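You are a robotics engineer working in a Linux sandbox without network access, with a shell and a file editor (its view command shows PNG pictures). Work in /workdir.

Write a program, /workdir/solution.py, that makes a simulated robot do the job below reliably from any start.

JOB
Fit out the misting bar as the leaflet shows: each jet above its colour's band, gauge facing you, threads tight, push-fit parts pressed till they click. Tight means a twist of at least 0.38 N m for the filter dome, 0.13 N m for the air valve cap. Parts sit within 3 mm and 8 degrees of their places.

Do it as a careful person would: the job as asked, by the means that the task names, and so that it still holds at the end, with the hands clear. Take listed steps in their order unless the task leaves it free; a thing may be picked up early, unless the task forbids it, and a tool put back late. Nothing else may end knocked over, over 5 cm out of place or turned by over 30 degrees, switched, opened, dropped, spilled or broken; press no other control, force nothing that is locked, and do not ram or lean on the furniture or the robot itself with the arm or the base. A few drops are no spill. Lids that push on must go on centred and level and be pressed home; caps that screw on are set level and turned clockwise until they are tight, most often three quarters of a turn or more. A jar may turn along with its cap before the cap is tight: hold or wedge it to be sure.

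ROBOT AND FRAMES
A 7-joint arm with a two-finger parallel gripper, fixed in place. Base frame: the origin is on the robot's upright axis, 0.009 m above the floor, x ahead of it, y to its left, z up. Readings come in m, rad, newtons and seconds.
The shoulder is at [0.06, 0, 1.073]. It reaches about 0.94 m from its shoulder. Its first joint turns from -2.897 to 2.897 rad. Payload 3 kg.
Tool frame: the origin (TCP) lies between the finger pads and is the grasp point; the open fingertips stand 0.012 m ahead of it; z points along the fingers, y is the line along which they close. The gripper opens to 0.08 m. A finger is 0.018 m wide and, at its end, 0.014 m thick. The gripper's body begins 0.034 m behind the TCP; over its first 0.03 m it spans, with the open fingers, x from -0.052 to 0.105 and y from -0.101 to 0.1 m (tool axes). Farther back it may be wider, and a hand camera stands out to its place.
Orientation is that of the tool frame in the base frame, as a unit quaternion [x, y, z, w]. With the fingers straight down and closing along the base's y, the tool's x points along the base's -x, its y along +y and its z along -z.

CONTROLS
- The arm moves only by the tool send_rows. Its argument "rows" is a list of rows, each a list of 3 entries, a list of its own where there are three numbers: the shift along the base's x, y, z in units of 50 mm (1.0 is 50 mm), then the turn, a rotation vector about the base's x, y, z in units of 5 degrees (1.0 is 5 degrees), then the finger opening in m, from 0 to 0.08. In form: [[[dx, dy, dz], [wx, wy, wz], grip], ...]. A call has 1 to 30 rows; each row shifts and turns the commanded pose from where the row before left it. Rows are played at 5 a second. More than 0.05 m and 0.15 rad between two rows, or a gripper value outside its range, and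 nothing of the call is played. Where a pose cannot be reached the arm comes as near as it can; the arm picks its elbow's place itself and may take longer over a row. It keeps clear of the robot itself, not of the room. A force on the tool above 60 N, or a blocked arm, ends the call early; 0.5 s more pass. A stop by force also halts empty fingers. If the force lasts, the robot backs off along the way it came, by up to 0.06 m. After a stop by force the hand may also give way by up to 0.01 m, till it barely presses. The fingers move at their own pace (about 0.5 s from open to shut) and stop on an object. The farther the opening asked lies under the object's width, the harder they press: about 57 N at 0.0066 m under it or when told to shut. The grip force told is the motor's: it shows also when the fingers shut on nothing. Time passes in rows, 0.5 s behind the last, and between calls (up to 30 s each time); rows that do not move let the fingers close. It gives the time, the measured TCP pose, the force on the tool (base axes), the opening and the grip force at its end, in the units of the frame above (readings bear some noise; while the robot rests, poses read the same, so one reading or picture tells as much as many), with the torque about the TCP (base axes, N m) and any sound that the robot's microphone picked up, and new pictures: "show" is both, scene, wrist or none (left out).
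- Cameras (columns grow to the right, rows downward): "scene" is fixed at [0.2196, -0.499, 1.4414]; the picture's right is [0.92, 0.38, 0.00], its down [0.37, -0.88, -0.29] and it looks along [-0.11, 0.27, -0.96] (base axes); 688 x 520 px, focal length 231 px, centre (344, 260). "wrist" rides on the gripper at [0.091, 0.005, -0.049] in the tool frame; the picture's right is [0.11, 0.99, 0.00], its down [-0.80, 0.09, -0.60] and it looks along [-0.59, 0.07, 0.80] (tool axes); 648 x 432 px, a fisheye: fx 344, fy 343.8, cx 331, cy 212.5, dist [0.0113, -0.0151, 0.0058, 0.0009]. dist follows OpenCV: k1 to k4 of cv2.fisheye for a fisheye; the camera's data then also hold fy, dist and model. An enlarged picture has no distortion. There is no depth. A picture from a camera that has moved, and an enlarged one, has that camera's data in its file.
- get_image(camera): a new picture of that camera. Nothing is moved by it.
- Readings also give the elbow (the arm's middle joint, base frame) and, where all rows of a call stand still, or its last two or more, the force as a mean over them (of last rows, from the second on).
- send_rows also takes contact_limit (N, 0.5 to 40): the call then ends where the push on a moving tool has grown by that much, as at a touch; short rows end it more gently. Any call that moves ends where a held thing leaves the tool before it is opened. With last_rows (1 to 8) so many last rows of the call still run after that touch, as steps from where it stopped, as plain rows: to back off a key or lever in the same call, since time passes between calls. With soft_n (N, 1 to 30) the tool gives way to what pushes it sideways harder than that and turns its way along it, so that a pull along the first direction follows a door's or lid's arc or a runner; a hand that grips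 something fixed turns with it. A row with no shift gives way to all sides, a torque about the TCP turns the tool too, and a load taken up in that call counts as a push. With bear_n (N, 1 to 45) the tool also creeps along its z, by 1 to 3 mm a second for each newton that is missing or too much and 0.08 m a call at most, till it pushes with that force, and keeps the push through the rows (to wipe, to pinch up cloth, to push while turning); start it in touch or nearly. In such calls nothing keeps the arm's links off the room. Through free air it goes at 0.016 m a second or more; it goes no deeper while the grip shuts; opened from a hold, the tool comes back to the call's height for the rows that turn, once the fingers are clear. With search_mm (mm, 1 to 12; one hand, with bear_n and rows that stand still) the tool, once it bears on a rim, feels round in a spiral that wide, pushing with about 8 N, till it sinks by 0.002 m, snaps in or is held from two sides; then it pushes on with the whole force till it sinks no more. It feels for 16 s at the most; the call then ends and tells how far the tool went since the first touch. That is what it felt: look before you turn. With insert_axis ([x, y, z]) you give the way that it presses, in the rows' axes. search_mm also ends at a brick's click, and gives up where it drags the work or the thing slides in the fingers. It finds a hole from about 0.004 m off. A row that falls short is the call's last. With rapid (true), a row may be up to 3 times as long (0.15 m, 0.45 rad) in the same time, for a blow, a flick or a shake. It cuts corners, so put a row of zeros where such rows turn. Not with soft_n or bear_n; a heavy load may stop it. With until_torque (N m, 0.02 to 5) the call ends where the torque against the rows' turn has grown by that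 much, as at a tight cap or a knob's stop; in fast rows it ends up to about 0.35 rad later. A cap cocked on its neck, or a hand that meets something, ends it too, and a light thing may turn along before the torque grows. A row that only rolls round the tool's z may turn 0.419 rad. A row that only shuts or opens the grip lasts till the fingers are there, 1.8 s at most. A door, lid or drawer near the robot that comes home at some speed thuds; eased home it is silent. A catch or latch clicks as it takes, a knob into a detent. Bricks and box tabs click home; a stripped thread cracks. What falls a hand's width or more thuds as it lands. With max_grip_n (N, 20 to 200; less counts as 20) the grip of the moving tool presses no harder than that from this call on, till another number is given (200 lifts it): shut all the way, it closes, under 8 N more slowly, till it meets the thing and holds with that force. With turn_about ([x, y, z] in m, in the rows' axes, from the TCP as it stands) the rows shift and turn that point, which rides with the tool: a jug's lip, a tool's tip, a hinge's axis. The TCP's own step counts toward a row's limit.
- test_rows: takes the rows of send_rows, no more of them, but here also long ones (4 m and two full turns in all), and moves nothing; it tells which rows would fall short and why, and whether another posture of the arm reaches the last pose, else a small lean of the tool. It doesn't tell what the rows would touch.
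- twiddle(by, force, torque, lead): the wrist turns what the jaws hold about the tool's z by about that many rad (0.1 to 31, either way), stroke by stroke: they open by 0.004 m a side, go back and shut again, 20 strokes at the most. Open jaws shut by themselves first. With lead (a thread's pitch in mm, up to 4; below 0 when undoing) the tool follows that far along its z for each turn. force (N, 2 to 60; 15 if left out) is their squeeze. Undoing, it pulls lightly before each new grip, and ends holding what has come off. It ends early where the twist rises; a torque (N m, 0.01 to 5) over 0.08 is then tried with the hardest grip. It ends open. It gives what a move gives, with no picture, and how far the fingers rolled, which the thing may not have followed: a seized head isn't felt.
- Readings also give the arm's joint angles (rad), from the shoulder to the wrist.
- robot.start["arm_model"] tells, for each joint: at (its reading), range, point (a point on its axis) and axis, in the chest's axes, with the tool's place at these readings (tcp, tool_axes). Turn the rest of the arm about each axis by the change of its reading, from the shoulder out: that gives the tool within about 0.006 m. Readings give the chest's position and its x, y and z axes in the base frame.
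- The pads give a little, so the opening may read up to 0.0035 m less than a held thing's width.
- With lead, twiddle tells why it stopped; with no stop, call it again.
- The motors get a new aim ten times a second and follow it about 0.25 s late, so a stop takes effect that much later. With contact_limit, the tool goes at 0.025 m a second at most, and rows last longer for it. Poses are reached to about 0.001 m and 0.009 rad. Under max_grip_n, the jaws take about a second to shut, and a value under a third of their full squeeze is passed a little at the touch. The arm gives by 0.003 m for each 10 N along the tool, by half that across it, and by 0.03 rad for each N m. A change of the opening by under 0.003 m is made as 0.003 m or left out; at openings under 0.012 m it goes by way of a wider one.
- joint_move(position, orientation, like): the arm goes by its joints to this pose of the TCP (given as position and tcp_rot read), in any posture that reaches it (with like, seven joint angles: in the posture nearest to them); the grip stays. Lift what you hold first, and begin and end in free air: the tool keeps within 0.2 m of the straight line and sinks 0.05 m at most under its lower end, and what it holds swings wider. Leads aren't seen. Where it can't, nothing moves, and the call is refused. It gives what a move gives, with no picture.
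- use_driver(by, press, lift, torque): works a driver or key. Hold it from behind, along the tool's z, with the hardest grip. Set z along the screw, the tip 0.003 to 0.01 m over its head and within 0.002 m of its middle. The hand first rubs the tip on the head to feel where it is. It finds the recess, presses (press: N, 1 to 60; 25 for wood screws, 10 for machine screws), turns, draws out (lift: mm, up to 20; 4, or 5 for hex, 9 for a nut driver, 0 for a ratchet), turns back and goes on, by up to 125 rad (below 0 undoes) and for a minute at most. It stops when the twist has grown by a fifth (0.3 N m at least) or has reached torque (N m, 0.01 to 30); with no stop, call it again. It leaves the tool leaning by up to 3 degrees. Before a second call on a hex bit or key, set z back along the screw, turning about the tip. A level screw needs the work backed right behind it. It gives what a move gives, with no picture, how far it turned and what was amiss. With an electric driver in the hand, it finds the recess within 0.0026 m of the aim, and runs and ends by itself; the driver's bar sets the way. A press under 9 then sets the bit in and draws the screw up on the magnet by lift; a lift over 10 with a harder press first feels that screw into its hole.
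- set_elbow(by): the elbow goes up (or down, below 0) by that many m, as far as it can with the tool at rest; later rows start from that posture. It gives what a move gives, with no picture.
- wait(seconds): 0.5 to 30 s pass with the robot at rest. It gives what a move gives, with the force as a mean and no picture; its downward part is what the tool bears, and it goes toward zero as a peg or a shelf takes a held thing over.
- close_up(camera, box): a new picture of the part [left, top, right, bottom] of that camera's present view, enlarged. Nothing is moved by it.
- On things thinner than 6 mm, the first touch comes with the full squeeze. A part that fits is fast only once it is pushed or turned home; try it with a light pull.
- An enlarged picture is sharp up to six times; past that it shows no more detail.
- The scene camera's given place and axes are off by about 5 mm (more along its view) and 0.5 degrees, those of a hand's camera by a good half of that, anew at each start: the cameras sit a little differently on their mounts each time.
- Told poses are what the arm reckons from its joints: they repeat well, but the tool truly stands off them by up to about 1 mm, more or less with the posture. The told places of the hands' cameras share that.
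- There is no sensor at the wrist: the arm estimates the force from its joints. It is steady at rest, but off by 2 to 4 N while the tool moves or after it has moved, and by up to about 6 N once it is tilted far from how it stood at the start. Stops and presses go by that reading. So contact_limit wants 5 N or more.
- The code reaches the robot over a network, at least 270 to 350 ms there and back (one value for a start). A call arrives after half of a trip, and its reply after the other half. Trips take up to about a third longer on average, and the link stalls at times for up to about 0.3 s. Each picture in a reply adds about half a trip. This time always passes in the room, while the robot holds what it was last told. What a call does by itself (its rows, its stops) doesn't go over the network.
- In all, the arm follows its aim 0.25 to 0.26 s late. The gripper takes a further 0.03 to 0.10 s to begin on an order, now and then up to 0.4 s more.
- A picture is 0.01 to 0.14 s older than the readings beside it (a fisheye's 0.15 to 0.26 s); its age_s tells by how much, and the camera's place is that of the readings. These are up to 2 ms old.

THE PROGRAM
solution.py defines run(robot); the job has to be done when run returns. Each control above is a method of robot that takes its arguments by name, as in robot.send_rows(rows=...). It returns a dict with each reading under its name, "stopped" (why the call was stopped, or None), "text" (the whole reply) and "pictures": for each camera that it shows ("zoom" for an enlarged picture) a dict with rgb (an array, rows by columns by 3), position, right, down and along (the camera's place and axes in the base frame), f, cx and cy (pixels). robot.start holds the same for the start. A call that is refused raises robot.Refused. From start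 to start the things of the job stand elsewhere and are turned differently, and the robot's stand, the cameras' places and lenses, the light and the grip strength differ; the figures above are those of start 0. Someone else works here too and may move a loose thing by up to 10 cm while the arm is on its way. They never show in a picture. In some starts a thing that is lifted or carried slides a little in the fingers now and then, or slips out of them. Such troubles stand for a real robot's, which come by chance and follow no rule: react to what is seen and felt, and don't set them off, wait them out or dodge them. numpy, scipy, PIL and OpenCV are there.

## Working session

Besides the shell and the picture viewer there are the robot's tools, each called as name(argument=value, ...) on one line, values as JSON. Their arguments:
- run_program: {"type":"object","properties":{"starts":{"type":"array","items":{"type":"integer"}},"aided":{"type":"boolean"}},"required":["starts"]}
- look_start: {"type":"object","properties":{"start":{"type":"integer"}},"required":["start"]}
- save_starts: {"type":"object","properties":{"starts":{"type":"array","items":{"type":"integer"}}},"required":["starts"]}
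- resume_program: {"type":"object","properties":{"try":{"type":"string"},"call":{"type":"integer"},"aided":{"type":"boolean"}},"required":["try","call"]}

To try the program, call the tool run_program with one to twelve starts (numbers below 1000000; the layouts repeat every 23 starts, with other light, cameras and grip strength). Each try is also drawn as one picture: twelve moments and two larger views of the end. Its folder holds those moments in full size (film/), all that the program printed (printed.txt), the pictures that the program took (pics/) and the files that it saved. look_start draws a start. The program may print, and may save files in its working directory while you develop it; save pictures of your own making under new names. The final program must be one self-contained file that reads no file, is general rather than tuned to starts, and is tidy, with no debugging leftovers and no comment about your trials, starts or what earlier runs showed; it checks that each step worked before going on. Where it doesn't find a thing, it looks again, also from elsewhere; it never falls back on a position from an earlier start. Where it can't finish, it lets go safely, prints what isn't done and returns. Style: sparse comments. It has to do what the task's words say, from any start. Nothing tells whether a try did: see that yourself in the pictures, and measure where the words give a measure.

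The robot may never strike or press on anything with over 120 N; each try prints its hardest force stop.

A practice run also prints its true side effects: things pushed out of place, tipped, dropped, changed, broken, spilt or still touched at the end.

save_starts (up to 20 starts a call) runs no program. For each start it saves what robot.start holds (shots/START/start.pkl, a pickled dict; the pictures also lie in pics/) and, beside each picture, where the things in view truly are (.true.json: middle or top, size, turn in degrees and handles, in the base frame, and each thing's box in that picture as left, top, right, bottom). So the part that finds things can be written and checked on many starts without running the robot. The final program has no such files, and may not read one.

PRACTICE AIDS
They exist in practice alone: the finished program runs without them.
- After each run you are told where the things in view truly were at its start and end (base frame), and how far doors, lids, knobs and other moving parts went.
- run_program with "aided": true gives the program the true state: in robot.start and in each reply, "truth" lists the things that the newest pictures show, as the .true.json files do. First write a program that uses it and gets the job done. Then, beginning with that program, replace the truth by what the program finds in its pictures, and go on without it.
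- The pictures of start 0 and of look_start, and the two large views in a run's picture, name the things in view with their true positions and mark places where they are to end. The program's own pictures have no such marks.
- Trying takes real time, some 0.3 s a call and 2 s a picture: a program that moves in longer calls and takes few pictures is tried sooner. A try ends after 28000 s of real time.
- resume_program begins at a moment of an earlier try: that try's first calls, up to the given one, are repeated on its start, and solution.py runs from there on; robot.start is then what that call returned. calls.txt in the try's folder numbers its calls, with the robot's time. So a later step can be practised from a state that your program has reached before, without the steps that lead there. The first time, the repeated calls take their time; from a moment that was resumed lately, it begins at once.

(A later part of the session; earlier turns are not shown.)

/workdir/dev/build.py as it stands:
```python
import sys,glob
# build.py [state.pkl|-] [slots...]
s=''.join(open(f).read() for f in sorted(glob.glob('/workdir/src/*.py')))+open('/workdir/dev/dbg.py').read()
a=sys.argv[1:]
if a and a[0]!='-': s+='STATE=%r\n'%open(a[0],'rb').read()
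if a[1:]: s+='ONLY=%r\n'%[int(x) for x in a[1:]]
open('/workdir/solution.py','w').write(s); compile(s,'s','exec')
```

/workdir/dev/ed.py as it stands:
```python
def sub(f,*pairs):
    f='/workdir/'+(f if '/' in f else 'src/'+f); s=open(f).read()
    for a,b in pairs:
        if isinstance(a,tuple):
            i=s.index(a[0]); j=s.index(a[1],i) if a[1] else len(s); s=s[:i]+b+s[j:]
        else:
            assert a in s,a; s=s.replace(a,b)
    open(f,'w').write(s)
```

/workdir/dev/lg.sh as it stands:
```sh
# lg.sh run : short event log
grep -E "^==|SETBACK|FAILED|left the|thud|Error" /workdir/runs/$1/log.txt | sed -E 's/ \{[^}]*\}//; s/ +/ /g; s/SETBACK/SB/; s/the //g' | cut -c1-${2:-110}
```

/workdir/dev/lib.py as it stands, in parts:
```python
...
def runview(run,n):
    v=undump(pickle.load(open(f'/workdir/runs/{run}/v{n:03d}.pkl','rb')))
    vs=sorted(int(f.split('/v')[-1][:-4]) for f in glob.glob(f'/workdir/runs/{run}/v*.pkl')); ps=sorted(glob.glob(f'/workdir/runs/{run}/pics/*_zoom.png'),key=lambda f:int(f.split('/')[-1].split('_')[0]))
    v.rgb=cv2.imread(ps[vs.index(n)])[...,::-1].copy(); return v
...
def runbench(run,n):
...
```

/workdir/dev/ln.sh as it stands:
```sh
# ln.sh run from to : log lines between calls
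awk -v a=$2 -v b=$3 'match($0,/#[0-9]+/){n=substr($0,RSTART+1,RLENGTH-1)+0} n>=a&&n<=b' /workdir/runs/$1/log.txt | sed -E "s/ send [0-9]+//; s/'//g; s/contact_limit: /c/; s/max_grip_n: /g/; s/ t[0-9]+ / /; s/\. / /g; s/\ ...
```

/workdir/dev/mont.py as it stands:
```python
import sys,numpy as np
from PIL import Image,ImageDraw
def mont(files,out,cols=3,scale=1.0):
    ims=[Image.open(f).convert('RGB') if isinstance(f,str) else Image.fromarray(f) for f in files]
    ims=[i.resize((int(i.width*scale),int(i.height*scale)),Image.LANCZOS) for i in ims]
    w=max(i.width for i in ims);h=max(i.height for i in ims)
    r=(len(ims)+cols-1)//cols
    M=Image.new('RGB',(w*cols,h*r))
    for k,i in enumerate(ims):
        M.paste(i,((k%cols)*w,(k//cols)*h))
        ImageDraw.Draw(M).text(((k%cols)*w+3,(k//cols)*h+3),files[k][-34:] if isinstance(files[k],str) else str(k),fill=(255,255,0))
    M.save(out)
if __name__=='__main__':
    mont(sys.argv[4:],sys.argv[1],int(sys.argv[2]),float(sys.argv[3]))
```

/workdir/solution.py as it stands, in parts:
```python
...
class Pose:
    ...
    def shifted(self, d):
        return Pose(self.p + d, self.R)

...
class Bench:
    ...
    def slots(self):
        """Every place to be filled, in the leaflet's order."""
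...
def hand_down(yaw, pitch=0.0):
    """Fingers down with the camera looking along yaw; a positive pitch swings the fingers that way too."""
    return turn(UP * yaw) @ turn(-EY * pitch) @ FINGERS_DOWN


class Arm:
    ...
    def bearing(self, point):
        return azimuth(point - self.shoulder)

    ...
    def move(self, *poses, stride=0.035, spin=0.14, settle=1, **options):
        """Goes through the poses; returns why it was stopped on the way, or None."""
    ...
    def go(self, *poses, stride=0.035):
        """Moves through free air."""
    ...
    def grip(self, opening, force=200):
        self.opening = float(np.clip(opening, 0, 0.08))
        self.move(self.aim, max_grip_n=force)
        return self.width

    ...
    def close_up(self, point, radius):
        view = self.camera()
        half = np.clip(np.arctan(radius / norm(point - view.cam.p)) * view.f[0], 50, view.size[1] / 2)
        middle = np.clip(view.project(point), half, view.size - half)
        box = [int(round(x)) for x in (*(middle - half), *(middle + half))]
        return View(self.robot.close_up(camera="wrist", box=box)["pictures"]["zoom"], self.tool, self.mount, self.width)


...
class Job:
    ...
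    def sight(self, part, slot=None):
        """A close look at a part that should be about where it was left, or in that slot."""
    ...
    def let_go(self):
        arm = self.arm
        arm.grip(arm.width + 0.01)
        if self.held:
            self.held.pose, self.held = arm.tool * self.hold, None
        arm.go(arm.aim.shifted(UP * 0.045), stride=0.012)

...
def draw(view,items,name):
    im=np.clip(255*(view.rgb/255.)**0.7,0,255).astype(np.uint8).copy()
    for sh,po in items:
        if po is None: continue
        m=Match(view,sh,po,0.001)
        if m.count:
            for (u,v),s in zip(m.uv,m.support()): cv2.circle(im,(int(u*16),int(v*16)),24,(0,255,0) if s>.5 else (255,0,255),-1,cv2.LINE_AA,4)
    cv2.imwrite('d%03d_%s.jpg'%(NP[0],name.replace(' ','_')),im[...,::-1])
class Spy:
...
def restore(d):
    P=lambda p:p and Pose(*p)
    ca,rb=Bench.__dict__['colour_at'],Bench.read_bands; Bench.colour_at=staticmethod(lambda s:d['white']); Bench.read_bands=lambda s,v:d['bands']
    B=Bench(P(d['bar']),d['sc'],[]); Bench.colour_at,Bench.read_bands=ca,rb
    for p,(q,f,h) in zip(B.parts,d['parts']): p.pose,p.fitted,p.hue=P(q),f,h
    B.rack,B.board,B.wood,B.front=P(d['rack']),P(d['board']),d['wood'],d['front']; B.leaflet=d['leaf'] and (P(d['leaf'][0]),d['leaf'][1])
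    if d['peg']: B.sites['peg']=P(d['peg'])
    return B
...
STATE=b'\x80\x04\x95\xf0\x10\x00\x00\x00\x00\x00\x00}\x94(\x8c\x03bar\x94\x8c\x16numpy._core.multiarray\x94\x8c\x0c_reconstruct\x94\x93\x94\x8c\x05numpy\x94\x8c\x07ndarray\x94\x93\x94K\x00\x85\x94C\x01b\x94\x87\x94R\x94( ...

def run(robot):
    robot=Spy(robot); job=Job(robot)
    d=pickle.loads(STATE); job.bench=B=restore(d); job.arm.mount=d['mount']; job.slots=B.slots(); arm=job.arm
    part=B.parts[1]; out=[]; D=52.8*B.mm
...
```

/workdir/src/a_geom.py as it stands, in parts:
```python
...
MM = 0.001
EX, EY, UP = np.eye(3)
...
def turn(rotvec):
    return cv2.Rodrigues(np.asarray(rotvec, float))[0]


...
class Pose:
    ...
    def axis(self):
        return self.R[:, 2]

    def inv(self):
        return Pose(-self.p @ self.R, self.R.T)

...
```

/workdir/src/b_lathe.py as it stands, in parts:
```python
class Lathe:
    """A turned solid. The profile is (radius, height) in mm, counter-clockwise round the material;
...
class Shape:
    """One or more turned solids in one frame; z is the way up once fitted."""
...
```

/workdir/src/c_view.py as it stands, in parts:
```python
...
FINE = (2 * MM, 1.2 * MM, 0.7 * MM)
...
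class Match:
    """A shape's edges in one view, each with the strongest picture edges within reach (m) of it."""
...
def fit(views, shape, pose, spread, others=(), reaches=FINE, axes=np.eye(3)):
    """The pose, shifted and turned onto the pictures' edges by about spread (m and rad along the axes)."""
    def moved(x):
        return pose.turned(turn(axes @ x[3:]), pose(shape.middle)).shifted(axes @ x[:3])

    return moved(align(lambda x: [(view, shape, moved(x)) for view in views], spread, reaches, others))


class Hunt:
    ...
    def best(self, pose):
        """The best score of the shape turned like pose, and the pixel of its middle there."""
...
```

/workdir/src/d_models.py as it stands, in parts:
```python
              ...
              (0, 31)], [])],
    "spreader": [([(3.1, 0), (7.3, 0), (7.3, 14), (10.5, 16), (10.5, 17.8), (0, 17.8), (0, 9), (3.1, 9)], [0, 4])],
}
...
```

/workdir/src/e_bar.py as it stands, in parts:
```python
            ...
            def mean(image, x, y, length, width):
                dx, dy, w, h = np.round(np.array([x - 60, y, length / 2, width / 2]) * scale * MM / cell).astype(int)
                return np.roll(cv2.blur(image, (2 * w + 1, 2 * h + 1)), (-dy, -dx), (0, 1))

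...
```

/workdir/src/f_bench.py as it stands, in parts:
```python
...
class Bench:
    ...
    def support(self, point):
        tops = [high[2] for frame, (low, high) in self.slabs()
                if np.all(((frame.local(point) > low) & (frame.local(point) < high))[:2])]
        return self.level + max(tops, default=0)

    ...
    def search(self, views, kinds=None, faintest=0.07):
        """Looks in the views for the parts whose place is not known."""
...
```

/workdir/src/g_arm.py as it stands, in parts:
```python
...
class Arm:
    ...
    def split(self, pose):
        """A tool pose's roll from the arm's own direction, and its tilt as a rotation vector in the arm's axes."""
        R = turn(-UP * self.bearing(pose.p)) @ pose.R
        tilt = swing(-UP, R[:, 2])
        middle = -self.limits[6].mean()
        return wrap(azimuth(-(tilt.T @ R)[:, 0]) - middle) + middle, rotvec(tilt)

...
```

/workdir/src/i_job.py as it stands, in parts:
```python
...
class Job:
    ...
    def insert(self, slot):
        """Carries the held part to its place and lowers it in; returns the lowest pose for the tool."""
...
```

View /tmp/m.png

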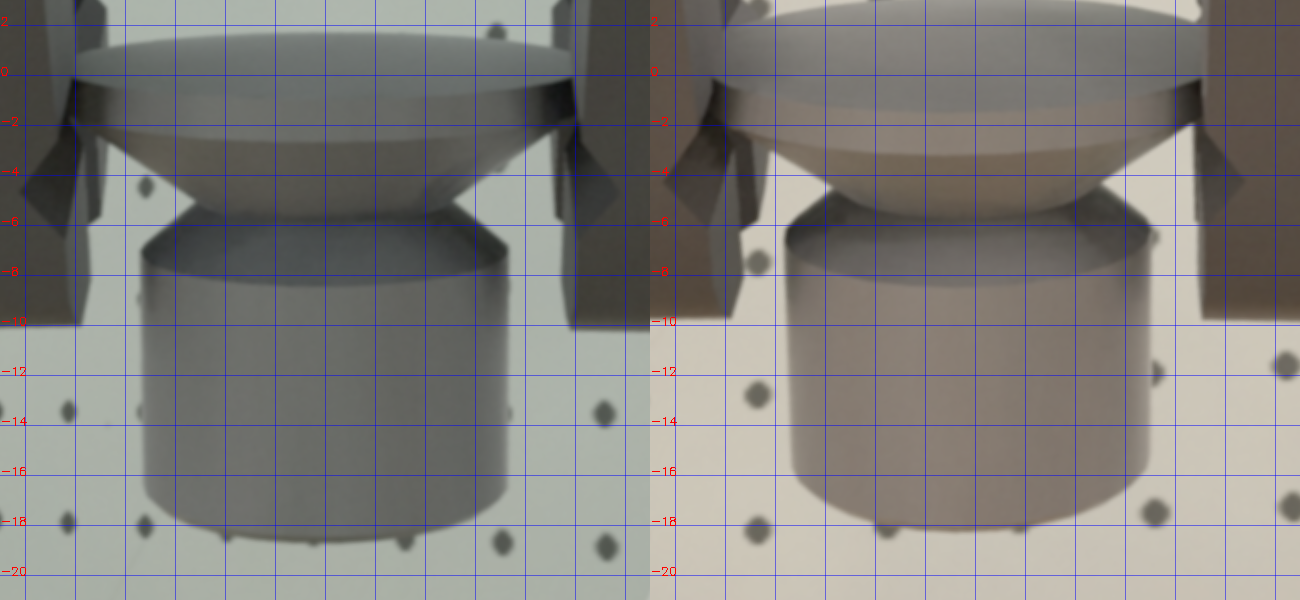

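```bash
cd /workdir; cat > /tmp/a.py <<'EOF'
import sys,re; sys.path.insert(0,'/workdir/dev')
from lib import *
def mk(x,sc):
    c,r0,h1,rw,hw,R,h3,H=x
    return Shape(Lathe([(3.1,0),(r0-c,0),(r0,c),(r0,h1),(rw,hw),(R,h3),(R,H),(0,H),(0,9),(3.1,9)],[0,3,5,6],scale=sc))
x=np.array([.4,7.4,10.4,5,12.4,10.5,16.1,17.8]); D=[]
for s,n in ((2,442),(0,472),(0,460),(2,403),(7,671),(12,447),(13,650),(21,632),(21,577),(22,648),(8,501)):
    run=f'023_start{s}'; v=runview(run,n); sc=pickle.load(open(sorted(glob.glob(f'runs/{run}/s*.pkl'))[0],'rb'))['sc']; sh=mk(x,sc); best=(0,)
    for t in np.radians([-45,-31,-16,0,16,24,31,45]):
        R=turn(EY*t)@turn(EX*np.pi); po=v.tool*Pose(np.array([0,0,.0035])-R@UP*16.9*sc*MM,R)
        po=fit([v],sh,po,[2*MM,.5*MM,2*MM,.05,.1,.05],(),(4*MM,)+FINE,v.tool.R); best=max(best,(Match(v,sh,po,MM).support(.2*MM).mean(),po),key=lambda b:b[0])
    D.append([v,sc,best[1]])
def sc_(x,keep=False):
    T=[]
    for d in D:
        v,sc,po=d; sh=mk(x,sc); po=fit([v],sh,po,[.5*MM,.5*MM,1*MM,.05,.05,.05],(),(.7*MM,),v.tool.R); m=Match(v,sh,po,.7*MM)
        T.append((np.sqrt(m.weight)*np.exp(-.5*(m.offset*m.pixel/.12/MM)**2)).max(1).mean())
        if keep: d[2]=po
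    return np.mean(T)
for step in (.2,.1,.1):
    b=sc_(x,True); b=sc_(x)
    for i in (0,2,3,4,5,6,7,1):
        for sg in (1,-1):
            while True:
                y=x.copy(); y[i]+=sg*step
                if y[0]<0.05: break
                c=sc_(y)
                if c<=b: break
                x,b=y,c
    print(x,b)
for v,sc,po in D:
    h=v.tool.inv()*po; print((h(UP*16.9*sc*MM)*1e3).round(1),np.degrees(np.arctan2(h.axis[0],-h.axis[2])).round(1),Match(v,mk(x,sc),po,MM).support().mean().round(2))
EOF
time python /tmp/a.py; for k in float cartridge cap dome gauge riser jet; do echo $k $(grep -h "hold#.*$k" runs/023_start*/log.txt | sed -E 's/.* ([01]\.[0-9]+) d .*/\1/' | sort | tr '\n' ' ' | cut -c1-170); done
```

```text
[ 0.8  7.4 10.2  5.2 12.4 10.5 16.3 17.8] 0.8358444499486436
[ 0.6  7.4 10.3  5.2 12.3 10.5 16.3 17.8] 0.8693376290432467
[ 0.7  7.4 10.3  5.1 12.3 10.5 16.2 17.8] 0.8767047001471948
[ 0.4 -0.1  3.6] -23.8 0.91
[ 0.3 -0.4  2.9] -15.3 0.94
[ 0.2 -0.1  3. ] -15.6 0.96
[0.9 0.2 3.4] 0.1 0.86
[-0.1  0.   2.8] -0.0 0.98
[0.1 0.  3.6] 0.2 0.94
[-0.   0.1  3.3] 0.2 0.92
[ 0.4 -0.   3.8] -15.8 0.88
[ 0.3 -0.   2.1] 0.3 0.98
[-0.2 -0.1  2.7] 0.3 0.91
[-1.1  0.3  4. ] -4.1 0.97
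float 0.00 0.99 0.99 1.00 1.00 1.00 1.00 1.00 1.00
cartridge 0.84 0.85 0.85 0.86 0.86 0.87 0.87 0.87 0.88 0.88 0.88 0.88 0.88 0.88 0.89 0.89 0.89
cap 0.95 0.98 0.98 0.99 0.99 0.99 0.99 0.99 1.00
dome 0.95 0.96 0.96 0.96 0.96 0.97 0.98 0.99 0.99
gauge 1.03 1.06 1.09 1.14 1.15 1.15 1.15 1.16 1.16 1.16 1.17 1.17 1.17 1.17 1.17 1.18 1.18 1.18 1.18 1.19 1.19 1.19 1.19
riser 0.91 0.91 0.91 0.92 0.93 0.93 0.93 0.93 0.93 0.93 0.94 0.94 0.94 0.94 0.95 0.95 0.95 0.95 0.95 0.95 0.96 0.96 0.96 0.96 0.96 0.96 0.96 0.96 0.96 0.97 0.97 0.97 0.97 0.97
jet 0.00 0.96 0.96 0.96 0.97 0.97 0.97 0.97 0.97 0.97 0.97 0.97 0.97 0.97 0.97 0.97 0.97 0.97 0.97 0.97 0.97 0.97 0.97 0.97 0.98 0.98 0.98 0.98 0.98 0.98 0.98 0.98 0.98 0.98
real	0m6.859s
user	0m6.814s
sys	0m0.172s
```

```bash
cd /workdir/dev; python - <<'EOF'
from ed import sub
sub('d_models.py',("""[([(3.1, 0), (7.3, 0), (7.3, 14), (10.5, 16), (10.5, 17.8), (0, 17.8), (0, 9), (3.1, 9)], [0, 4])],""",
"""[([(3.1, 0), (6.7, 0), (7.4, 0.7), (7.4, 10.3), (5.1, 12.3), (10.5, 16.2), (10.5, 17.8), (0, 17.8),
                   (0, 9), (3.1, 9)], [0, 3, 6])],"""))
EOF
cd ..
awk '/slot 5 gauge/{p=1} /slot 6 /{p=0} p' runs/023_start12/log.txt | grep -E "==|dial|SETB|seat|snap|inserted|sight|hold" | sed -E 's/ +/ /g' | cut -c1-120
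```

```text
== #211 slot 5 gauge [-241.4 -141.9 7.7] tilt 89.7 az 63
 dial [0.78 0.01]
 sight#213 gauge 1.16 [-240.7 -142. 10.3] tilt 90.4 az 64 moved [ 0.7 -0.1 2.6]
== #221 slot 5 gauge [-314.1 -194.3 10.6] tilt 90.0 az 64
 dial [0.98 0. ]
 sight#223 gauge 1.10 [-313.3 -193.5 10.1] tilt 90.0 az 64 moved [ 0.8 0.8 -0.5]
 hold#230 gauge 1.15 d [0.13 0.16 0.18] rot [0.64 0.33 0.44] grip [-4.03 0.16 5.1 ]
 inserted: tool-home [-0.5 0.3 0.2] lean 50
 dial [0.98 0.02]
 seat#236 gauge 1.08 [-63. -0.7 45.8] tilt 0.8 az 43 moved [-0.7 -0.7 1.7]
== #236 slot 5 gauge [-63. -0.7 45.8] tilt 0.8 az 43
 dial [0.61 0.01]
 sight#238 gauge 1.09 [-63.4 0.1 45. ] tilt 0.2 az -66 moved [-0.4 0.8 -0.8]
 hold#244 gauge 1.16 d [-0.11 -0.04 0.15] rot [ 0.77 -0.02 -0.1 ] grip [ 0. -0.04 2.72]
 inserted: tool-home [-0.5 0.6 -0.1] lean 1
 dial [0.62 0.01]
 seat#250 gauge 1.04 [-62.6 -0.2 45.8] tilt 0.2 az -76 moved [-0.3 -0.2 1.7]
== #250 slot 5 gauge [-62.6 -0.2 45.8] tilt 0.2 az -76
 dial [0.61 0.01]
 sight#252 gauge 1.08 [-62.8 0.4 44.9] tilt 0.5 az -106 moved [-0.2 0.6 -0.9]
 hold#258 gauge 1.17 d [-0.7 0.11 0.01] rot [-1.28 0.15 0.08] grip [-0.25 0.11 1.53]
 inserted: tool-home [-0.6 0.3 -0.4] lean 1
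 dial [0.63 0.01]
 seat#264 gauge 1.06 [-62.5 -0.1 45.3] tilt 0.3 az -89 moved [-0.2 -0.1 1.2]
== #264 slot 5 gauge [-62.5 -0.1 45.3] tilt 0.3 az -89
 dial [0.62 0.01]
 sight#266 gauge 1.08 [-63.4 0.1 44.8] tilt 0.3 az 4 moved [-0.9 0.2 -0.5]
 hold#272 gauge 1.18 d [-0.39 0. -0.47] rot [ 0.4 -0. -0.03] grip [-0.11 0. 0.61]
 inserted: tool-home [-0.2 0.1 0.1] lean 0
 dial [0.63 0.01]
 seat#278 gauge 1.07 [-62.8 -0.3 45.5] tilt 0.3 az -78 moved [-0.5 -0.3 1.4]
== #278 slot 5 gauge [-62.8 -0.3 45.5] tilt 0.3 az -78
 dial [0.62 0.01]
 sight#280 gauge 1.10 [-63.3 0. 45. ] tilt 0.3 az -78 moved [-0.5 0.3 -0.5]
 hold#286 gauge 1.17 d [-0.39 -0.14 0.17] rot [-0.34 -0.04 -0.04] grip [-0.55 -0.14 1.63]
 inserted: tool-home [-0.5 0.2 0.4] lean 0
 dial [0.63 0.01]
 seat#292 gauge 1.08 [-62.5 -0.1 45.3] tilt 0.3 az -82 moved [-0.2 -0.1 1.2]
```

```bash
cd /workdir; sh dev/lg.sh 023_start13 100 | uniq | grep -B1 -E "^SB|FAILED|left|thud" | grep -v "^--" | awk '!s[$0]++' | head -40; for s in 12 21 22; do echo "=========== $s"; sh dev/lg.sh 023_start$s | grep -B1 -E "^SB|FAILED|left|thud" | grep -v "^--" | uniq | grep -v ring | head -8; done
```

```text
SB sight blue jet is not where it was expected
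== #73 slot 1 ring [-179.3 -225.7 24.1] tilt 1.5 az -143
 #81 send 14 t194 [-179.4 -226.1 38.8] F [-0. 1. 0.] w51.2 g0.6 stopped in row 9: held thing left to
SB check_hold ring is not seen in fingers
== #89 slot 1 ring None
== #142 slot 1 ring None
== #216 slot 1 ring [-132. -2.5 61.1] tilt 2.0 az -154
== #231 slot 1 ring None
SB advance ring is not to be found
FAILED ring
== #391 slot 4 dome [-133.7 0.8 70.6] tilt 1.9 az -115
SB sight dome is not where it was expected
== #696 slot 17 spreader [-260.2 63.7 -0.4] tilt 0.9 az 172
SB advance fingers met something on way to spreader
== #702 slot 17 spreader [-279.6 62.9 -1.2] tilt 0.3 az -32
== #708 slot 17 spreader [-279.7 63.2 -1.4] tilt 0.4 az -30
== #714 slot 17 spreader [-279.5 63.1 -1.2] tilt 0.4 az -28
== #720 slot 17 spreader [-279.5 62.8 -1.3] tilt 0.3 az -34
== #726 slot 17 spreader [-279.8 63.1 -1.3] tilt 0.6 az -30
FAILED spreader
=========== 12
 #94 send 14 t215 [-176.2 -191.3 38.6] F [ 0. 1. -1.] w50.0 g1.1 stopped in row 9: held thing left tool 
== #121 slot 2 cartridge [-129.6 -0.7 65.5] tilt 1.1 az 106
SB advance arm did not get through (out of reach)
== #278 slot 5 gauge [-62.8 -0.3 45.5] tilt 0.3 az -78
FAILED gauge
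=========== 21
== #63 slot 0 float [ 252.5 -252.7 -0.2] tilt 0.6 az 139
SB sight float is not where it was expected
=========== 22
== #426 slot 10 blue jet [ 86.1 -84.5 8.7] tilt 89.6 az -178
SB advance there is no room to grip blue jet
== #540 slot 13 red jet [ 344.1 -101.7 9.1] tilt 90.0 az -15
SB insert red jet does not go into its place
```

```bash
cd /workdir; sh dev/ln.sh 023_start13 207 230 | grep -E "==|seat|hold|sight|SB|mouth|inserted"; echo;  sh dev/ln.sh 023_start13 696 706 | tail -n +3; echo; sh dev/ln.sh 023_start12 112 125; echo; sh dev/ln.sh 023_start21 63 66 | tail -n +1; echo; sh dev/ln.sh 023_start22 547 590 | grep -E "==|seat|hold|sight|SB|mouth|inserted|TOUCH" | head -12
```

```text
 hold#210 ring 0.92 d [-0.78 -0.1 3.52] rot [-1.92 -0.59 0.01] grip [-0.9 -0.1 6.86]
 mouth#211 [-0.66 0.7 -0.6 ] q [ 0.48 0.98 0.65 1.39 -0.65 0.98 0.34]
 inserted: tool-home [-0.3 -0.2 0.5] lean 2
 seat#216 ring 0.48 [-132 -2.5 61.1] tilt 2.0 az -154 moved [ 0.5 -2.5 4.2]
== #216 slot 1 ring [-132 -2.5 61.1] tilt 2.0 az -154
 sight#218 ring 0.48 [-131.8 -3.7 62.5] tilt 3.3 az -179 moved [ 0.2 -1.2 1.4]
SB check_hold ring is not seen in fingers
 hold#227 ring 0.03 d [0 0 0] rot [0 0 0] grip [-0.05 -0 6.27]
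SB check_hold ring is not seen in fingers
 hold#229 ring 0.00 d [0 0 0] rot [0 0 0] grip [-0.05 -0 6.27]

== #696 slot 17 spreader [-260.2 63.7 -0.4] tilt 0.9 az 172
 #697 [-260.3 63.3 57.7] F [2 1 0] w45.2 g0.0 
 sight#698 spreader 0.91 [-279.6 62.9 -1.2] tilt 0.3 az -32 moved [-19.4 -0.8 -0.8]
 #699 [-279 62.7 45.6] F [2 0 0] w36.2 g0.0 
 #700 {c9} [-279.4 63.2 41.7] F [-0 -0 0] w36.0 g0.0 TOUCH 
SB advance fingers met something on way to spreader
 #701 {g200} [-279.3 63.3 41.7] F [0 0 0] w46.0 g0.1 
 #702 [-279.2 62.6 85.8] F [ 1 2 -1] w46.0 g0.1 
== #702 slot 17 spreader [-279.6 62.9 -1.2] tilt 0.3 az -32
 #703 [-278.7 62.2 56.9] F [ 2 -0 0] w46.0 g0.1 
 sight#704 spreader 0.90 [-279.7 63.2 -1.4] tilt 0.4 az -30 moved [-0.1 0.3 -0.2]
 #705 [-278.8 62.2 44.6] F [ 1 1 -1] w36.0 g0.1 
 #706 {c9} [-280 62.1 41.4] F [0 0 0] w36.0 g0.1 TOUCH 
SB advance fingers met something on way to spreader

 hold#112 cartridge 0.86 d [ 0.22 -0.08 -0.42] rot [ 0.23 -0.65 0 ] grip [ 0.56 -0.08 0.59]
 mouth#113 [-0.7 0.12 0.57] q [ 0.96 0.82 0.39 1.46 -0.36 0.93 0.1 ]
 #114 [-130.8 -0.2 124.2] F [-1 2 1] w28.1 g25.1 
 #115 {c8} [-130.5 0.2 117.5] F [-1 -0 2] w28.1 g25.5 TOUCH 
 inserted: tool-home [-0.1 -0.4 6.9] lean 1
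 #116 {c16} [-130.9 0.9 117.2] F [-1 1 1] w28.1 g25.2 TOUCH 
 #117 {c28} [-131.4 2.1 112.9] F [-1 5 1] w28.1 g25.6 TOUCH 
 #118 {c40} [-132.4 4.4 110.2] F [ 1 -0 1] w28.4 g26.0 TOUCH 
 #119 {g200} [-133.2 4.7 110.2] F [1 0 1] w38.2 g0.0 
 #120 [-132.8 4.9 155.4] F [ 0 1 -2] w38.2 g0.0 
 seat#121 cartridge 0.64 [-129.6 -0.7 65.5] tilt 1.1 az 106 moved [-0.3 -0.7 8 ]
== #121 slot 2 cartridge [-129.6 -0.7 65.5] tilt 1.1 az 106
 #122 [-130.3 0 167.9] F [-0 2 0] w45.4 g0.2 
 sight#123 cartridge 0.88 [-129.7 -0.6 60.5] tilt 4.6 az 118 moved [-0.1 0.1 -5 ]
 #124 [-131.4 2.9 155.5] F [-1 1 0] w45.4 g0.1 
 #125 {c9} [-131.2 3.4 113.3] F [-1 0 2] w45.4 g0.0 

 #63 [ 385.3 -198.2 61.5] F [0 1 0] w38.0 g0.0 
== #63 slot 0 float [ 252.5 -252.7 -0.2] tilt 0.6 az 139
 #64 [ 252.1 -252.5 76.2] F [-1 0 -0] w44.8 g0.1 
SB sight float is not where it was expected
 sight#65 float 0.00 [ 252.9 -254.9 -0.3] tilt 1.4 az 70 moved [ 0.4 -2.2 -0.1]
 #66 {g200} [ 252.1 -252.5 76.2] F [-1 0 -0] w54.9 g0.1 

 hold#551 red jet 0.96 d [-0.31 -0.06 0.7 ] rot [-0.02 -0.02 0.02] grip [-2.83 -0.06 8.03]
 mouth#552 [ 0.01 -0.05 -0.15] q [ 0.64 0.64 0.01 1.98 0.33 -0.28 -0.24]
 #554 {c8} [204.6 -7.1 149.9] F [-0 2 1] w16.6 g56.1 TOUCH 
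 hold#556 red jet 0.97 d [ 0.2 -0.03 -0.05] rot [-0.02 -0.08 0.02] grip [-2.64 -0.09 7.98]
 mouth#557 [ 0.06 -0.07 -0.31] q [ 0.64 0.64 0.01 1.98 0.33 -0.27 -0.24]
 #559 {c8} [204.4 -7.2 149.9] F [ 1 2 -0] w16.6 g56.1 TOUCH 
 hold#561 red jet 0.97 d [-0.06 0.01 -0.19] rot [ 0.01 0.04 -0.01] grip [-2.7 -0.08 7.78]
 mouth#562 [-0 -0.17 -0.29] q [ 0.62 0.64 0.02 1.98 0.31 -0.26 -0.24]
 #564 {c8} [206.2 -6 151.5] F [0 3 1] w16.6 g56.4 TOUCH 
 hold#566 red jet 0.97 d [0.01 0.03 0.02] rot [ 0.08 -0.05 -0.08] grip [-2.69 -0.05 7.8 ]
 mouth#567 [-0.09 -0.36 -0.08] q [ 0.63 0.64 0.02 1.99 0.31 -0.28 -0.24]
 #569 {c8} [204.8 -7.9 149.9] F [2 4 2] w16.6 g55.9 TOUCH 
```

```bash
cd /workdir; python dev/mont.py /tmp/m.png 4 0.48 runs/023_start13/d{211,216,698}_*.jpg runs/023_start12/d{113,121}_*.jpg runs/023_start21/d065*.jpg runs/023_start22/d55{1,2}_*.jpg; sh dev/ln.sh 023_start22 553 555;  sh dev/ln.sh 023_start22 580 625 | grep -E "==|seat|hold|sight|SB|mouth|inserted|TOUCH"; grep -E "^(70[01]|701) " runs/023_start13/calls.txt | cut -c1-300
```

```text
 #553 [205.2 -6.9 155.6] F [-1 2 2] w16.6 g56.5 
 #554 {c8} [204.6 -7.1 149.9] F [-0 2 1] w16.6 g56.1 TOUCH 
 #555 [205.4 -6.6 159.2] F [1 2 2] w16.6 g56.2 
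 hold#581 red jet 0.97 d [ 0.22 0.49 -0.4 ] rot [ 0.04 -0.03 -0.04] grip [-2.92 0.32 7.76]
== #586 slot 13 red jet [348.3 -94.4 9.1] tilt 90.0 az -45
 sight#588 red jet 0.97 [348.1 -94 9 ] tilt 89.9 az -45 moved [-0.2 0.4 -0.1]
 hold#595 red jet 0.97 d [ 0.07 -0.34 -0.36] rot [-0.21 0.39 0.21] grip [-2.73 -0.34 6.62]
 mouth#596 [ 0.01 -0.22 -0.23] q [ 0.63 0.65 0.02 1.98 0.31 -0.28 -0.23]
 #598 {c8} [205.8 -6.7 149.5] F [1 2 0] w16.6 g55.4 TOUCH 
 hold#600 red jet 0.96 d [-0.14 0.51 0.26] rot [ 0.03 -0.04 -0.03] grip [-2.88 0.17 6.88]
 mouth#601 [-0.1 -0.13 -0.17] q [ 0.62 0.65 0.02 1.98 0.3 -0.3 -0.23]
 inserted: tool-home [-0.1 0.2 1.7] lean 46
 #604 {c16} [205.1 -6.5 142.8] F [-0 2 3] w16.6 g56.1 TOUCH 
 #605 {c28} [205.1 -6.8 141.3] F [-0 2 2] w16.6 g55.9 TOUCH snap 
 seat#608 red jet 0.99 [207.3 0.1 122 ] tilt 0.5 az -128 moved [ 0.2 0.1 -0.1]
== #608 slot 14 spreader [ 2.3 -158.9 0.1] tilt 0.5 az -152
 sight#610 spreader 0.85 [ 2.3 -158.9 -0.7] tilt 0.5 az -85 moved [ 0 0 -0.8]
 hold#616 spreader 0.94 d [-0.51 0.21 0.04] rot [ 0.05 0.1 -0 ] grip [-0.19 0.21 4.1 ]
 mouth#617 [ 0 -0.36 0.08] q [ 1.09 0.68 -0.28 1.49 0.21 0.99 -0.05]
 inserted: tool-home [-0.3 0.8 0.7] lean 0
 #620 {c16} [ -0.3 0.5 167 ] F [ 2 -0 -1] w20.6 g36.6 TOUCH snap 
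 seat#623 spreader 0.79 [ 0.2 0.1 146.4] tilt 0.3 az -94 moved [ 0.2 0.1 -0.2]
== #623 slot 15 spreader [-197.1 -90.4 -0.5] tilt 0.5 az 150
 sight#625 spreader 0.84 [-197.2 -91.1 -0.5] tilt 0.0 az 46 moved [-0.1 -0.7 0 ]
700 1666.4 s send_rows
701 1667.8 s send_rows
```

View /tmp/m.png

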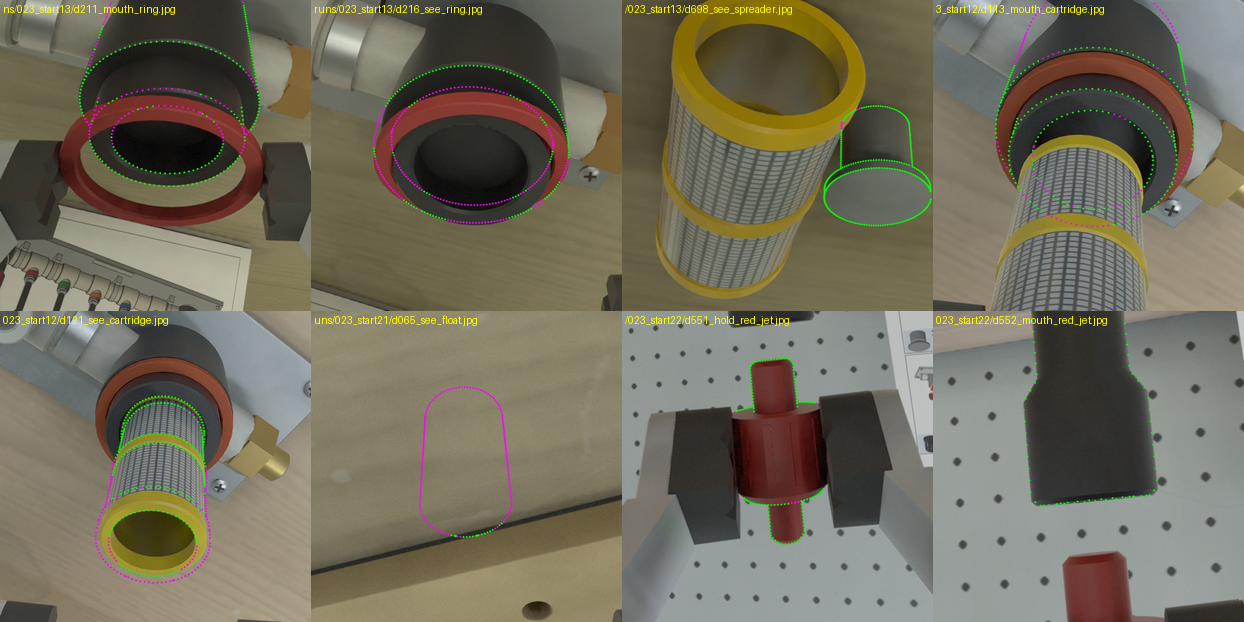

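```bash
cd /workdir; cat > dev/ins.py <<'EOF'
import re,glob,sys,collections
R=collections.defaultdict(list)
for f in sorted(glob.glob(f'/workdir/runs/{sys.argv[1]}*/log.txt')):
    n=0; kind=None; cur=None
    for l in open(f):
        if l.startswith('=='): kind=re.search(r'slot \d+ (?:\w+ (?=jet))?(\w+)',l)[1]; n=0; cur=None
        if 'mouth#' in l: n+=1
        if 'inserted' in l:
            z=float(re.search(r'\[(.*)\]',l)[1].split()[2]); cur=[f'{n}x' if n>1 else '',f'{z:.0f}','']; R[kind].append(cur)
        m=re.search(r"contact_limit': (16|28|40)",l)
        if m and cur: cur[2]={'16':'a','28':'b','40':'c'}[m[1]]+('' if 'snap' in l else '!')
for k,v in R.items(): print(k,' '.join(''.join(c) for c in v))
EOF
python dev/ins.py 023
```

```text
float -1 -0 -0 -1 -0 -0 1 -1
ring -0 -0 0 0 0 -0
cartridge 0 7c! 0 6x0 2x0 0 0 0 2x1
cap 5 6 4 5 6 5 2x6 7
dome 6 5 10 6 6 5 7 6 6
gauge 2x7c 0 -0 -0 0 0 -0 -0a -0 2x-1b -0 2x-0a 2x-0 -0a 2x0 -0a -0 -0b
riser 1a 1b 1a 1b 2a 1a 1a 1b 2x1a 1a 1a 1b 2b 1a 2x1b 1b 2a 1c 1a 1b 2x1b 1a 1b 1a 1a 1a 1a 1a 1a 2x1a 1a 1a
jet 1a 1a 1a 4x1a 1b 1a 2x1a 2x1a 2x1a 2x1a 1a 2a 1a 4x1a 1a 2a 1a 1c! 1c! 1c! 2x1c 2c 1b 1b 2c 1c 2x2b 2a 1a 1a 1a 1a 1a 1a
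spreader 2x1a 1a 1a 3x2c! 0a 1a 1a 1a 1b 0b 2x-0b 1a 0a 0a 2x1a 1a 1b 1a 1a 1a 1a 0a 1a 1a 0a 0a 0a 0a -0c! 0c! 0c! -0c! -0c! 0c!
```

```bash
cd /workdir; for s in 0 2 7 8 12 13 21 22; do echo $s $(python dev/ins.py 023_start$s/../023_start$s | grep -E "^(jet|riser|spreader|gauge)" | cut -c1-60); done; awk '/slot 10 /{p=1} /slot 12 /{p=0} p' runs/023_start21/log.txt | grep -E "==|seat|hold|limit': (16|28|40)" | sed -E "s/ send [0-9]+//; s/'//g; s/contact_limit: /c/; s/ t[0-9]+ / /; s/\. / /g; s/ +/ /g" | head -32
```

```text
0 gauge 2x7c riser 1a 1b 1a 1b jet 1a 1a 1a 4x1a spreader 2x1a 1a 1a 3x2c!
2 gauge -0 2x-1b -0 2x-0a 2x-0 -0a riser 2b 1a 2x1b 1b 2a 1c 1a 1b 2x1b 1a 1b 1a jet 1a 4x1a 1a 2a 1a 1c! 1c! 1c! 2x1c 2c 1b 1b 2c 1c 2x2b spreader 1a 0a 0a 2x1a 1a 1b 1a 1a 1a 1a
7 gauge 2x0 -0a riser 1a 1a 1a 1a jet 2a 1a 1a 1a spreader 0a 1a 1a 0a
8 gauge -0 -0b riser 1a 2x1a 1a 1a jet 1a 1a 1a spreader 0a 0a 0a -0c! 0c! 0c! -0c! -0c! 0c!
12 gauge 0 -0 -0 0 0 riser 2a 1a 1a 1b jet 1b 1a 2x1a 2x1a spreader 0a 1a 1a 1a
13 gauge -0 -0a riser 2x1a 1a 1a 1b jet 2x1a 2x1a 1a 2a spreader 1b 0b 2x-0b
21 gauge -0 2x-0a riser 2a 1c 1a 1b jet 1a 1c! 1c! 1c! 2x1c 2c 1b spreader 0a 2x1a 1a 1b
22 gauge 2x-0 -0a riser 2x1b 1a 1b 1a jet 1b 2c 1c 2x2b spreader 1a 1a 1a 1a
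== #434 slot 10 blue jet [376.1 -36.6 7.4] tilt 91.5 az -35
 hold#443 blue jet 0.98 d [0.8 0.25 0.17] rot [ 0.02 -0.55 -0.02] grip [-5.81 0.25 8.91]
 #447 {c16} [ 2.9 -9.8 126.3] F [ 4 -1 2.] w14.6 g54.1 TOUCH snap 
 seat#450 blue jet 0.96 [ 0.2 0.1 109.1] tilt 0.0 az -93 moved [0.2 0.1 0.2]
== #450 slot 11 orange jet [314.5 -76.7 6.5] tilt 88.6 az -149
== #460 slot 11 orange jet [ 397.7 -122.5 8 ] tilt 90.0 az 122
 hold#469 orange jet 0.98 d [-0.18 0.1 -0.04] rot [-0.02 -0.02 0.02] grip [-5.04 0.1 7.43]
 #473 {c16} [ 61.7 -8.5 127.8] F [ 3 -2 6.] w14.6 g53.9 TOUCH 
 #474 {c28} [ 61.5 -7.7 126.2] F [ 4 -5 4.] w14.6 g53.7 TOUCH 
 #475 {c40} [ 61.8 -7.3 125.3] F [ 2 -7 6.] w14.8 g53.7 TOUCH 
 seat#478 orange jet 0.98 [ 61.9 -0 110.3] tilt 0.2 az 171 moved [0.3 0 1.4]
== #478 slot 11 orange jet [ 61.9 -0 110.3] tilt 0.2 az 171
 hold#486 orange jet 0.98 d [-0.46 -0.16 -0.27] rot [ 0.07 0.35 -0 ] grip [-0.02 -0.16 4.47]
 #490 {c16} [ 61.5 0.9 131.3] F [ 4 -3 1.] w14.8 g53.8 TOUCH 
 #491 {c28} [ 61.4 1.1 131.2] F [ 0 -2 5.] w14.8 g53.9 TOUCH 
 #492 {c40} [ 61.8 1.2 131 ] F [ 1 -2 3.] w14.8 g54.2 TOUCH 
 seat#495 orange jet 0.97 [ 61.8 0 110.4] tilt 0.1 az -143 moved [0.2 0 1.5]
== #495 slot 11 orange jet [ 61.8 0 110.4] tilt 0.1 az -143
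 hold#503 orange jet 1.00 d [-0.42 0.25 0.27] rot [0.13 0.26 0 ] grip [-0.47 0.25 5.22]
 #507 {c16} [ 61.8 0.5 131.5] F [ 2 -0 2.] w14.8 g53.9 TOUCH 
 #508 {c28} [ 61.6 0.4 131.4] F [ 2 -1 3.] w14.8 g54.2 TOUCH 
 #509 {c40} [ 61.2 1.2 131.1] F [ 2 -2 6.] w14.8 g54.6 TOUCH 
 seat#512 orange jet 0.97 [ 61.5 0 110 ] tilt 0.0 az -99 moved [-0.1 0 1.1]
== #512 slot 11 orange jet [ 61.5 0 110 ] tilt 0.0 az -99
 hold#520 orange jet 0.99 d [-0.09 -0.06 -0.61] rot [0.08 0.22 0 ] grip [ 0.07 -0.06 4.97]
 hold#525 orange jet 0.99 d [0.04 0.05 0.36] rot [-0.03 -0.07 0 ] grip [ 0.11 -0.01 5.34]
 #529 {c16} [ 61.8 0.4 132 ] F [ 1 -3 2.] w14.8 g54.0 TOUCH 
 #530 {c28} [ 61.6 1.4 131.6] F [ 1 -6 4.] w14.8 g53.9 TOUCH 
 #531 {c40} [ 61.6 1.5 130.1] F [ 2 -5 3.] w14.8 g54.0 TOUCH snap 
 seat#534 orange jet 0.97 [ 61.4 0 109 ] tilt 0.1 az -83 moved [-0.2 0 0.1]
```

```bash
cd /workdir
python - <<'EOF'
import re,glob,collections,numpy as np
R=collections.defaultdict(list); S=collections.defaultdict(list)
for f in sorted(glob.glob('/workdir/runs/023*/log.txt')):
    for l in open(f):
        if l.startswith('=='): kind=re.search(r'slot \d+ (?:\w+ (?=jet))?(\w+)',l)[1]
        if 'mouth#' in l: R[kind].append([float(x) for x in re.search(r'\[(.*?)\]',l)[1].split()])
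        if 'seat#' in l and 'moved [' in l: S[kind].append([float(x) for x in re.search(r'moved \[(.*?)\]',l)[1].split()])
for k,v in R.items(): print(k,np.median(v,0).round(2),np.std(v,0).round(2),'seat',np.median(S[k],0))
EOF
cat > dev/x4.py <<'EOF'

def run(robot):
    robot=Spy(robot); job=Job(robot)
    d=pickle.loads(STATE); job.bench=B=restore(d); job.arm.mount=d['mount']; job.slots=B.slots(); arm=job.arm
    part=B.parts[1]; out=[]; D=52.8*B.mm; part.pose=Pose([.679,-.024,.7312]); print(B.level)
    def say(t,pic=True):
        print(t,'z %.1f F %.0f w %.1f g %.1f'%((arm.tool.p[2]-B.level)*1e3,arm.force[2],(arm.width)*1e3,arm.reply['grip_force']),'STOP' if arm.reply['stopped'] else '',end='; ')
        if pic: draw(arm.close_up(arm.tool(UP*.012),.06),[],t)
    try:
        for sq,to in ((1.5,4.5),(3,None),(5,1.5),(0,0),(0,0)):
            job.sight(part); R=hand_down(arm.bearing(part.pose.p)); tool=Pose([*part.pose.p[:2],B.level+.011],R); arm.opening=D+.01
            if not sq: tool=tool.shifted(R[:,1]*23.6*B.mm); arm.opening=.016
            arm.go(tool.shifted(UP*.012)); arm.move(tool,stride=.002); say('at',0)
            arm.grip(D-sq*MM if sq else 0,20); say('sq%d'%sq,0)
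            for _ in range(2): arm.move(tool.shifted(UP*.012),stride=.003)
            say('up%d'%sq)
            arm.move(*[tool.shifted(UP*z) for z in (.03,.012,.03,.012)]); say('shaken%d'%sq)
            if to: arm.grip(D-to*MM,20); say('to%d'%to)
            arm.move(tool.shifted(UP*.004),stride=.003); job.let_go(); print()
    except Exception: print(traceback.format_exc()[-300:])
EOF
python dev/build.py runs/023_start0/s075.pkl; cat dev/x4.py >> solution.py
```

```text
float [-0.12 -0.15  0.02] [0.15 0.21 0.14] seat [-0.05  0.    0.05]
ring [-0.57  0.99  0.03] [0.75 0.72 0.41] seat [-0.1 -0.1  1.2]
cartridge [-0.26  0.03  0.22] [0.38 0.38 0.29] seat [0.  0.5 1. ]
cap [ 0.11 -0.02  0.02] [0.19 0.25 0.26] seat [0.1  0.1  2.45]
dome [-0.47  0.03  0.57] [0.63 0.65 0.46] seat [-0.2  0.2  5.2]
gauge [ 0.21 -0.15  0.07] [0.55 0.38 0.21] seat [-0.25 -0.1   0.75]
riser [ 0.04 -0.26  0.23] [0.23 0.19 0.15] seat [0.  0.  0.1]
jet [-0.02 -0.06 -0.04] [0.18 0.2  0.27] seat [0. 0. 0.]
spreader [ 0.01  0.15 -0.04] [0.29 0.52 0.19] seat [ 0.   0.  -0.2]
```

resume_program(try="028_start0", call=216)

```text
start 0: the program ran to its end; ended at 505 s after 65 calls; force stops 0; side effects: none; picture: runs/029_start0/film.png
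truly, at the start (base frame, m): seal ring middle [0.713, -0.156, 0.759], turned -145.0 degrees; valve float middle [0.642, -0.097, 0.75], turned -32.0 degrees; mesh cartridge middle [0.363, -0.66, 0.762], turned 76.0 degrees; filter dome middle [0.546, -0.337, 0.757], turned 113.0 degrees; air valve cap middle [0.309, -0.766, 0.744], turned -134.0 degrees; small pressure gauge middle [0.602, -0.261, 0.765], turned -2.0 degrees; mist riser middle [0.484, -0.48, 0.778], turned 50.0 degrees; mist riser middle [0.43, -0.512, 0.778], turned -162.0 degrees; mist riser middle [0.375, -0.545, 0.778], turned 144.0 degrees; mist riser middle [0.321, -0.577, 0.778], turned 145.0 degrees; blue jet middle [0.205, -0.612, 0.74], turned -54.0 degrees; orange jet middle [0.39, -0.334, 0.74], turned 43.0 degrees; green jet middle [0.554, -0.686, 0.74], turned -119.0 degrees; red jet middle [0.594, -0.59, 0.739], turned -100.0 degrees; mist spreader middle [0.496, -0.232, 0.74], turned 120.0 degrees; mist spreader middle [0.553, -0.137, 0.74], turned 151.0 degrees
truly, at the end (base frame, m): seal ring middle [0.679, -0.024, 0.733], turned -146.0 degrees; valve float middle [0.46, -0.635, 0.804], turned -74.0 degrees; mesh cartridge middle [0.363, -0.66, 0.762], turned 76.0 degrees; filter dome middle [0.546, -0.337, 0.757], turned 113.0 degrees; air valve cap middle [0.309, -0.766, 0.744], turned -134.0 degrees; small pressure gauge middle [0.602, -0.261, 0.765], turned -2.0 degrees; mist riser middle [0.484, -0.48, 0.778], turned 50.0 degrees; mist riser middle [0.43, -0.512, 0.778], turned -162.0 degrees; mist riser middle [0.375, -0.545, 0.778], turned 144.0 degrees; mist riser middle [0.321, -0.577, 0.778], turned 145.0 degrees; blue jet middle [0.205, -0.612, 0.74], turned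 -54.0 degrees; orange jet middle [0.39, -0.334, 0.74], turned 43.0 degrees; green jet middle [0.267, -0.656, 0.74], turned 120.0 degrees; red jet middle [0.257, -0.614, 0.74], turned -72.0 degrees; mist spreader middle [0.496, -0.232, 0.74], turned 120.0 degrees; mist spreader middle [0.553, -0.137, 0.74], turned 151.0 degrees
0.7306878164175399
at z 12.2 F 2 w 65.1 g 0.1 ; sq1 z 12.2 F 2 w 53.3 g 0.4 ; up1 z 22.5 F -1 w 53.3 g 0.0 ; shaken1 z 23.2 F 1 w 53.3 g 0.1 ; to4 z 23.0 F 1 w 50.3 g 0.0 ; 
at z 12.1 F 1 w 66.2 g 0.1 ; sq3 z 12.1 F 2 w 51.4 g 0.5 ; up3 z 23.0 F 0 w 51.4 g 0.0 ; shaken3 z 23.3 F 0 w 51.4 g 0.1 ; 
at z 12.1 F 2 w 65.5 g 0.1 ; sq5 z 12.1 F 4 w 50.3 g 0.8 ; up5 z 23.0 F -0 w 50.3 g 0.0 ; shaken5 z 23.5 F 0 w 50.3 g 0.0 ; to1 z 23.6 F 0 w 54.4 g 0.0 ; 
at z 12.0 F 2 w 15.9 g 0.2 ; sq0 z 12.0 F 4 w 5.2 g 24.4 ; up0 z 23.5 F 2 w 5.2 g 24.1 ; shaken0 z 23.5 F -0 w 5.2 g 24.3 ; 
at z 12.2 F 2 w 15.2 g 0.1 ; sq0 z 12.2 F 3 w 5.2 g 22.9 ; up0 z 22.6 F 1 w 5.2 g 23.0 ; shaken0 z 23.3 F 0 w 5.2 g 22.9 ;
```

```bash
cd /workdir; python dev/mont.py /tmp/m.png 5 0.36 $(ls runs/029_start0/d*.jpg | grep -E "up|shaken0" | head -5); python -c "
import pickle;print(pickle.load(open('runs/023_start0/s075.pkl','rb'))['sc'])"
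```

```text
1.055638023719116
```

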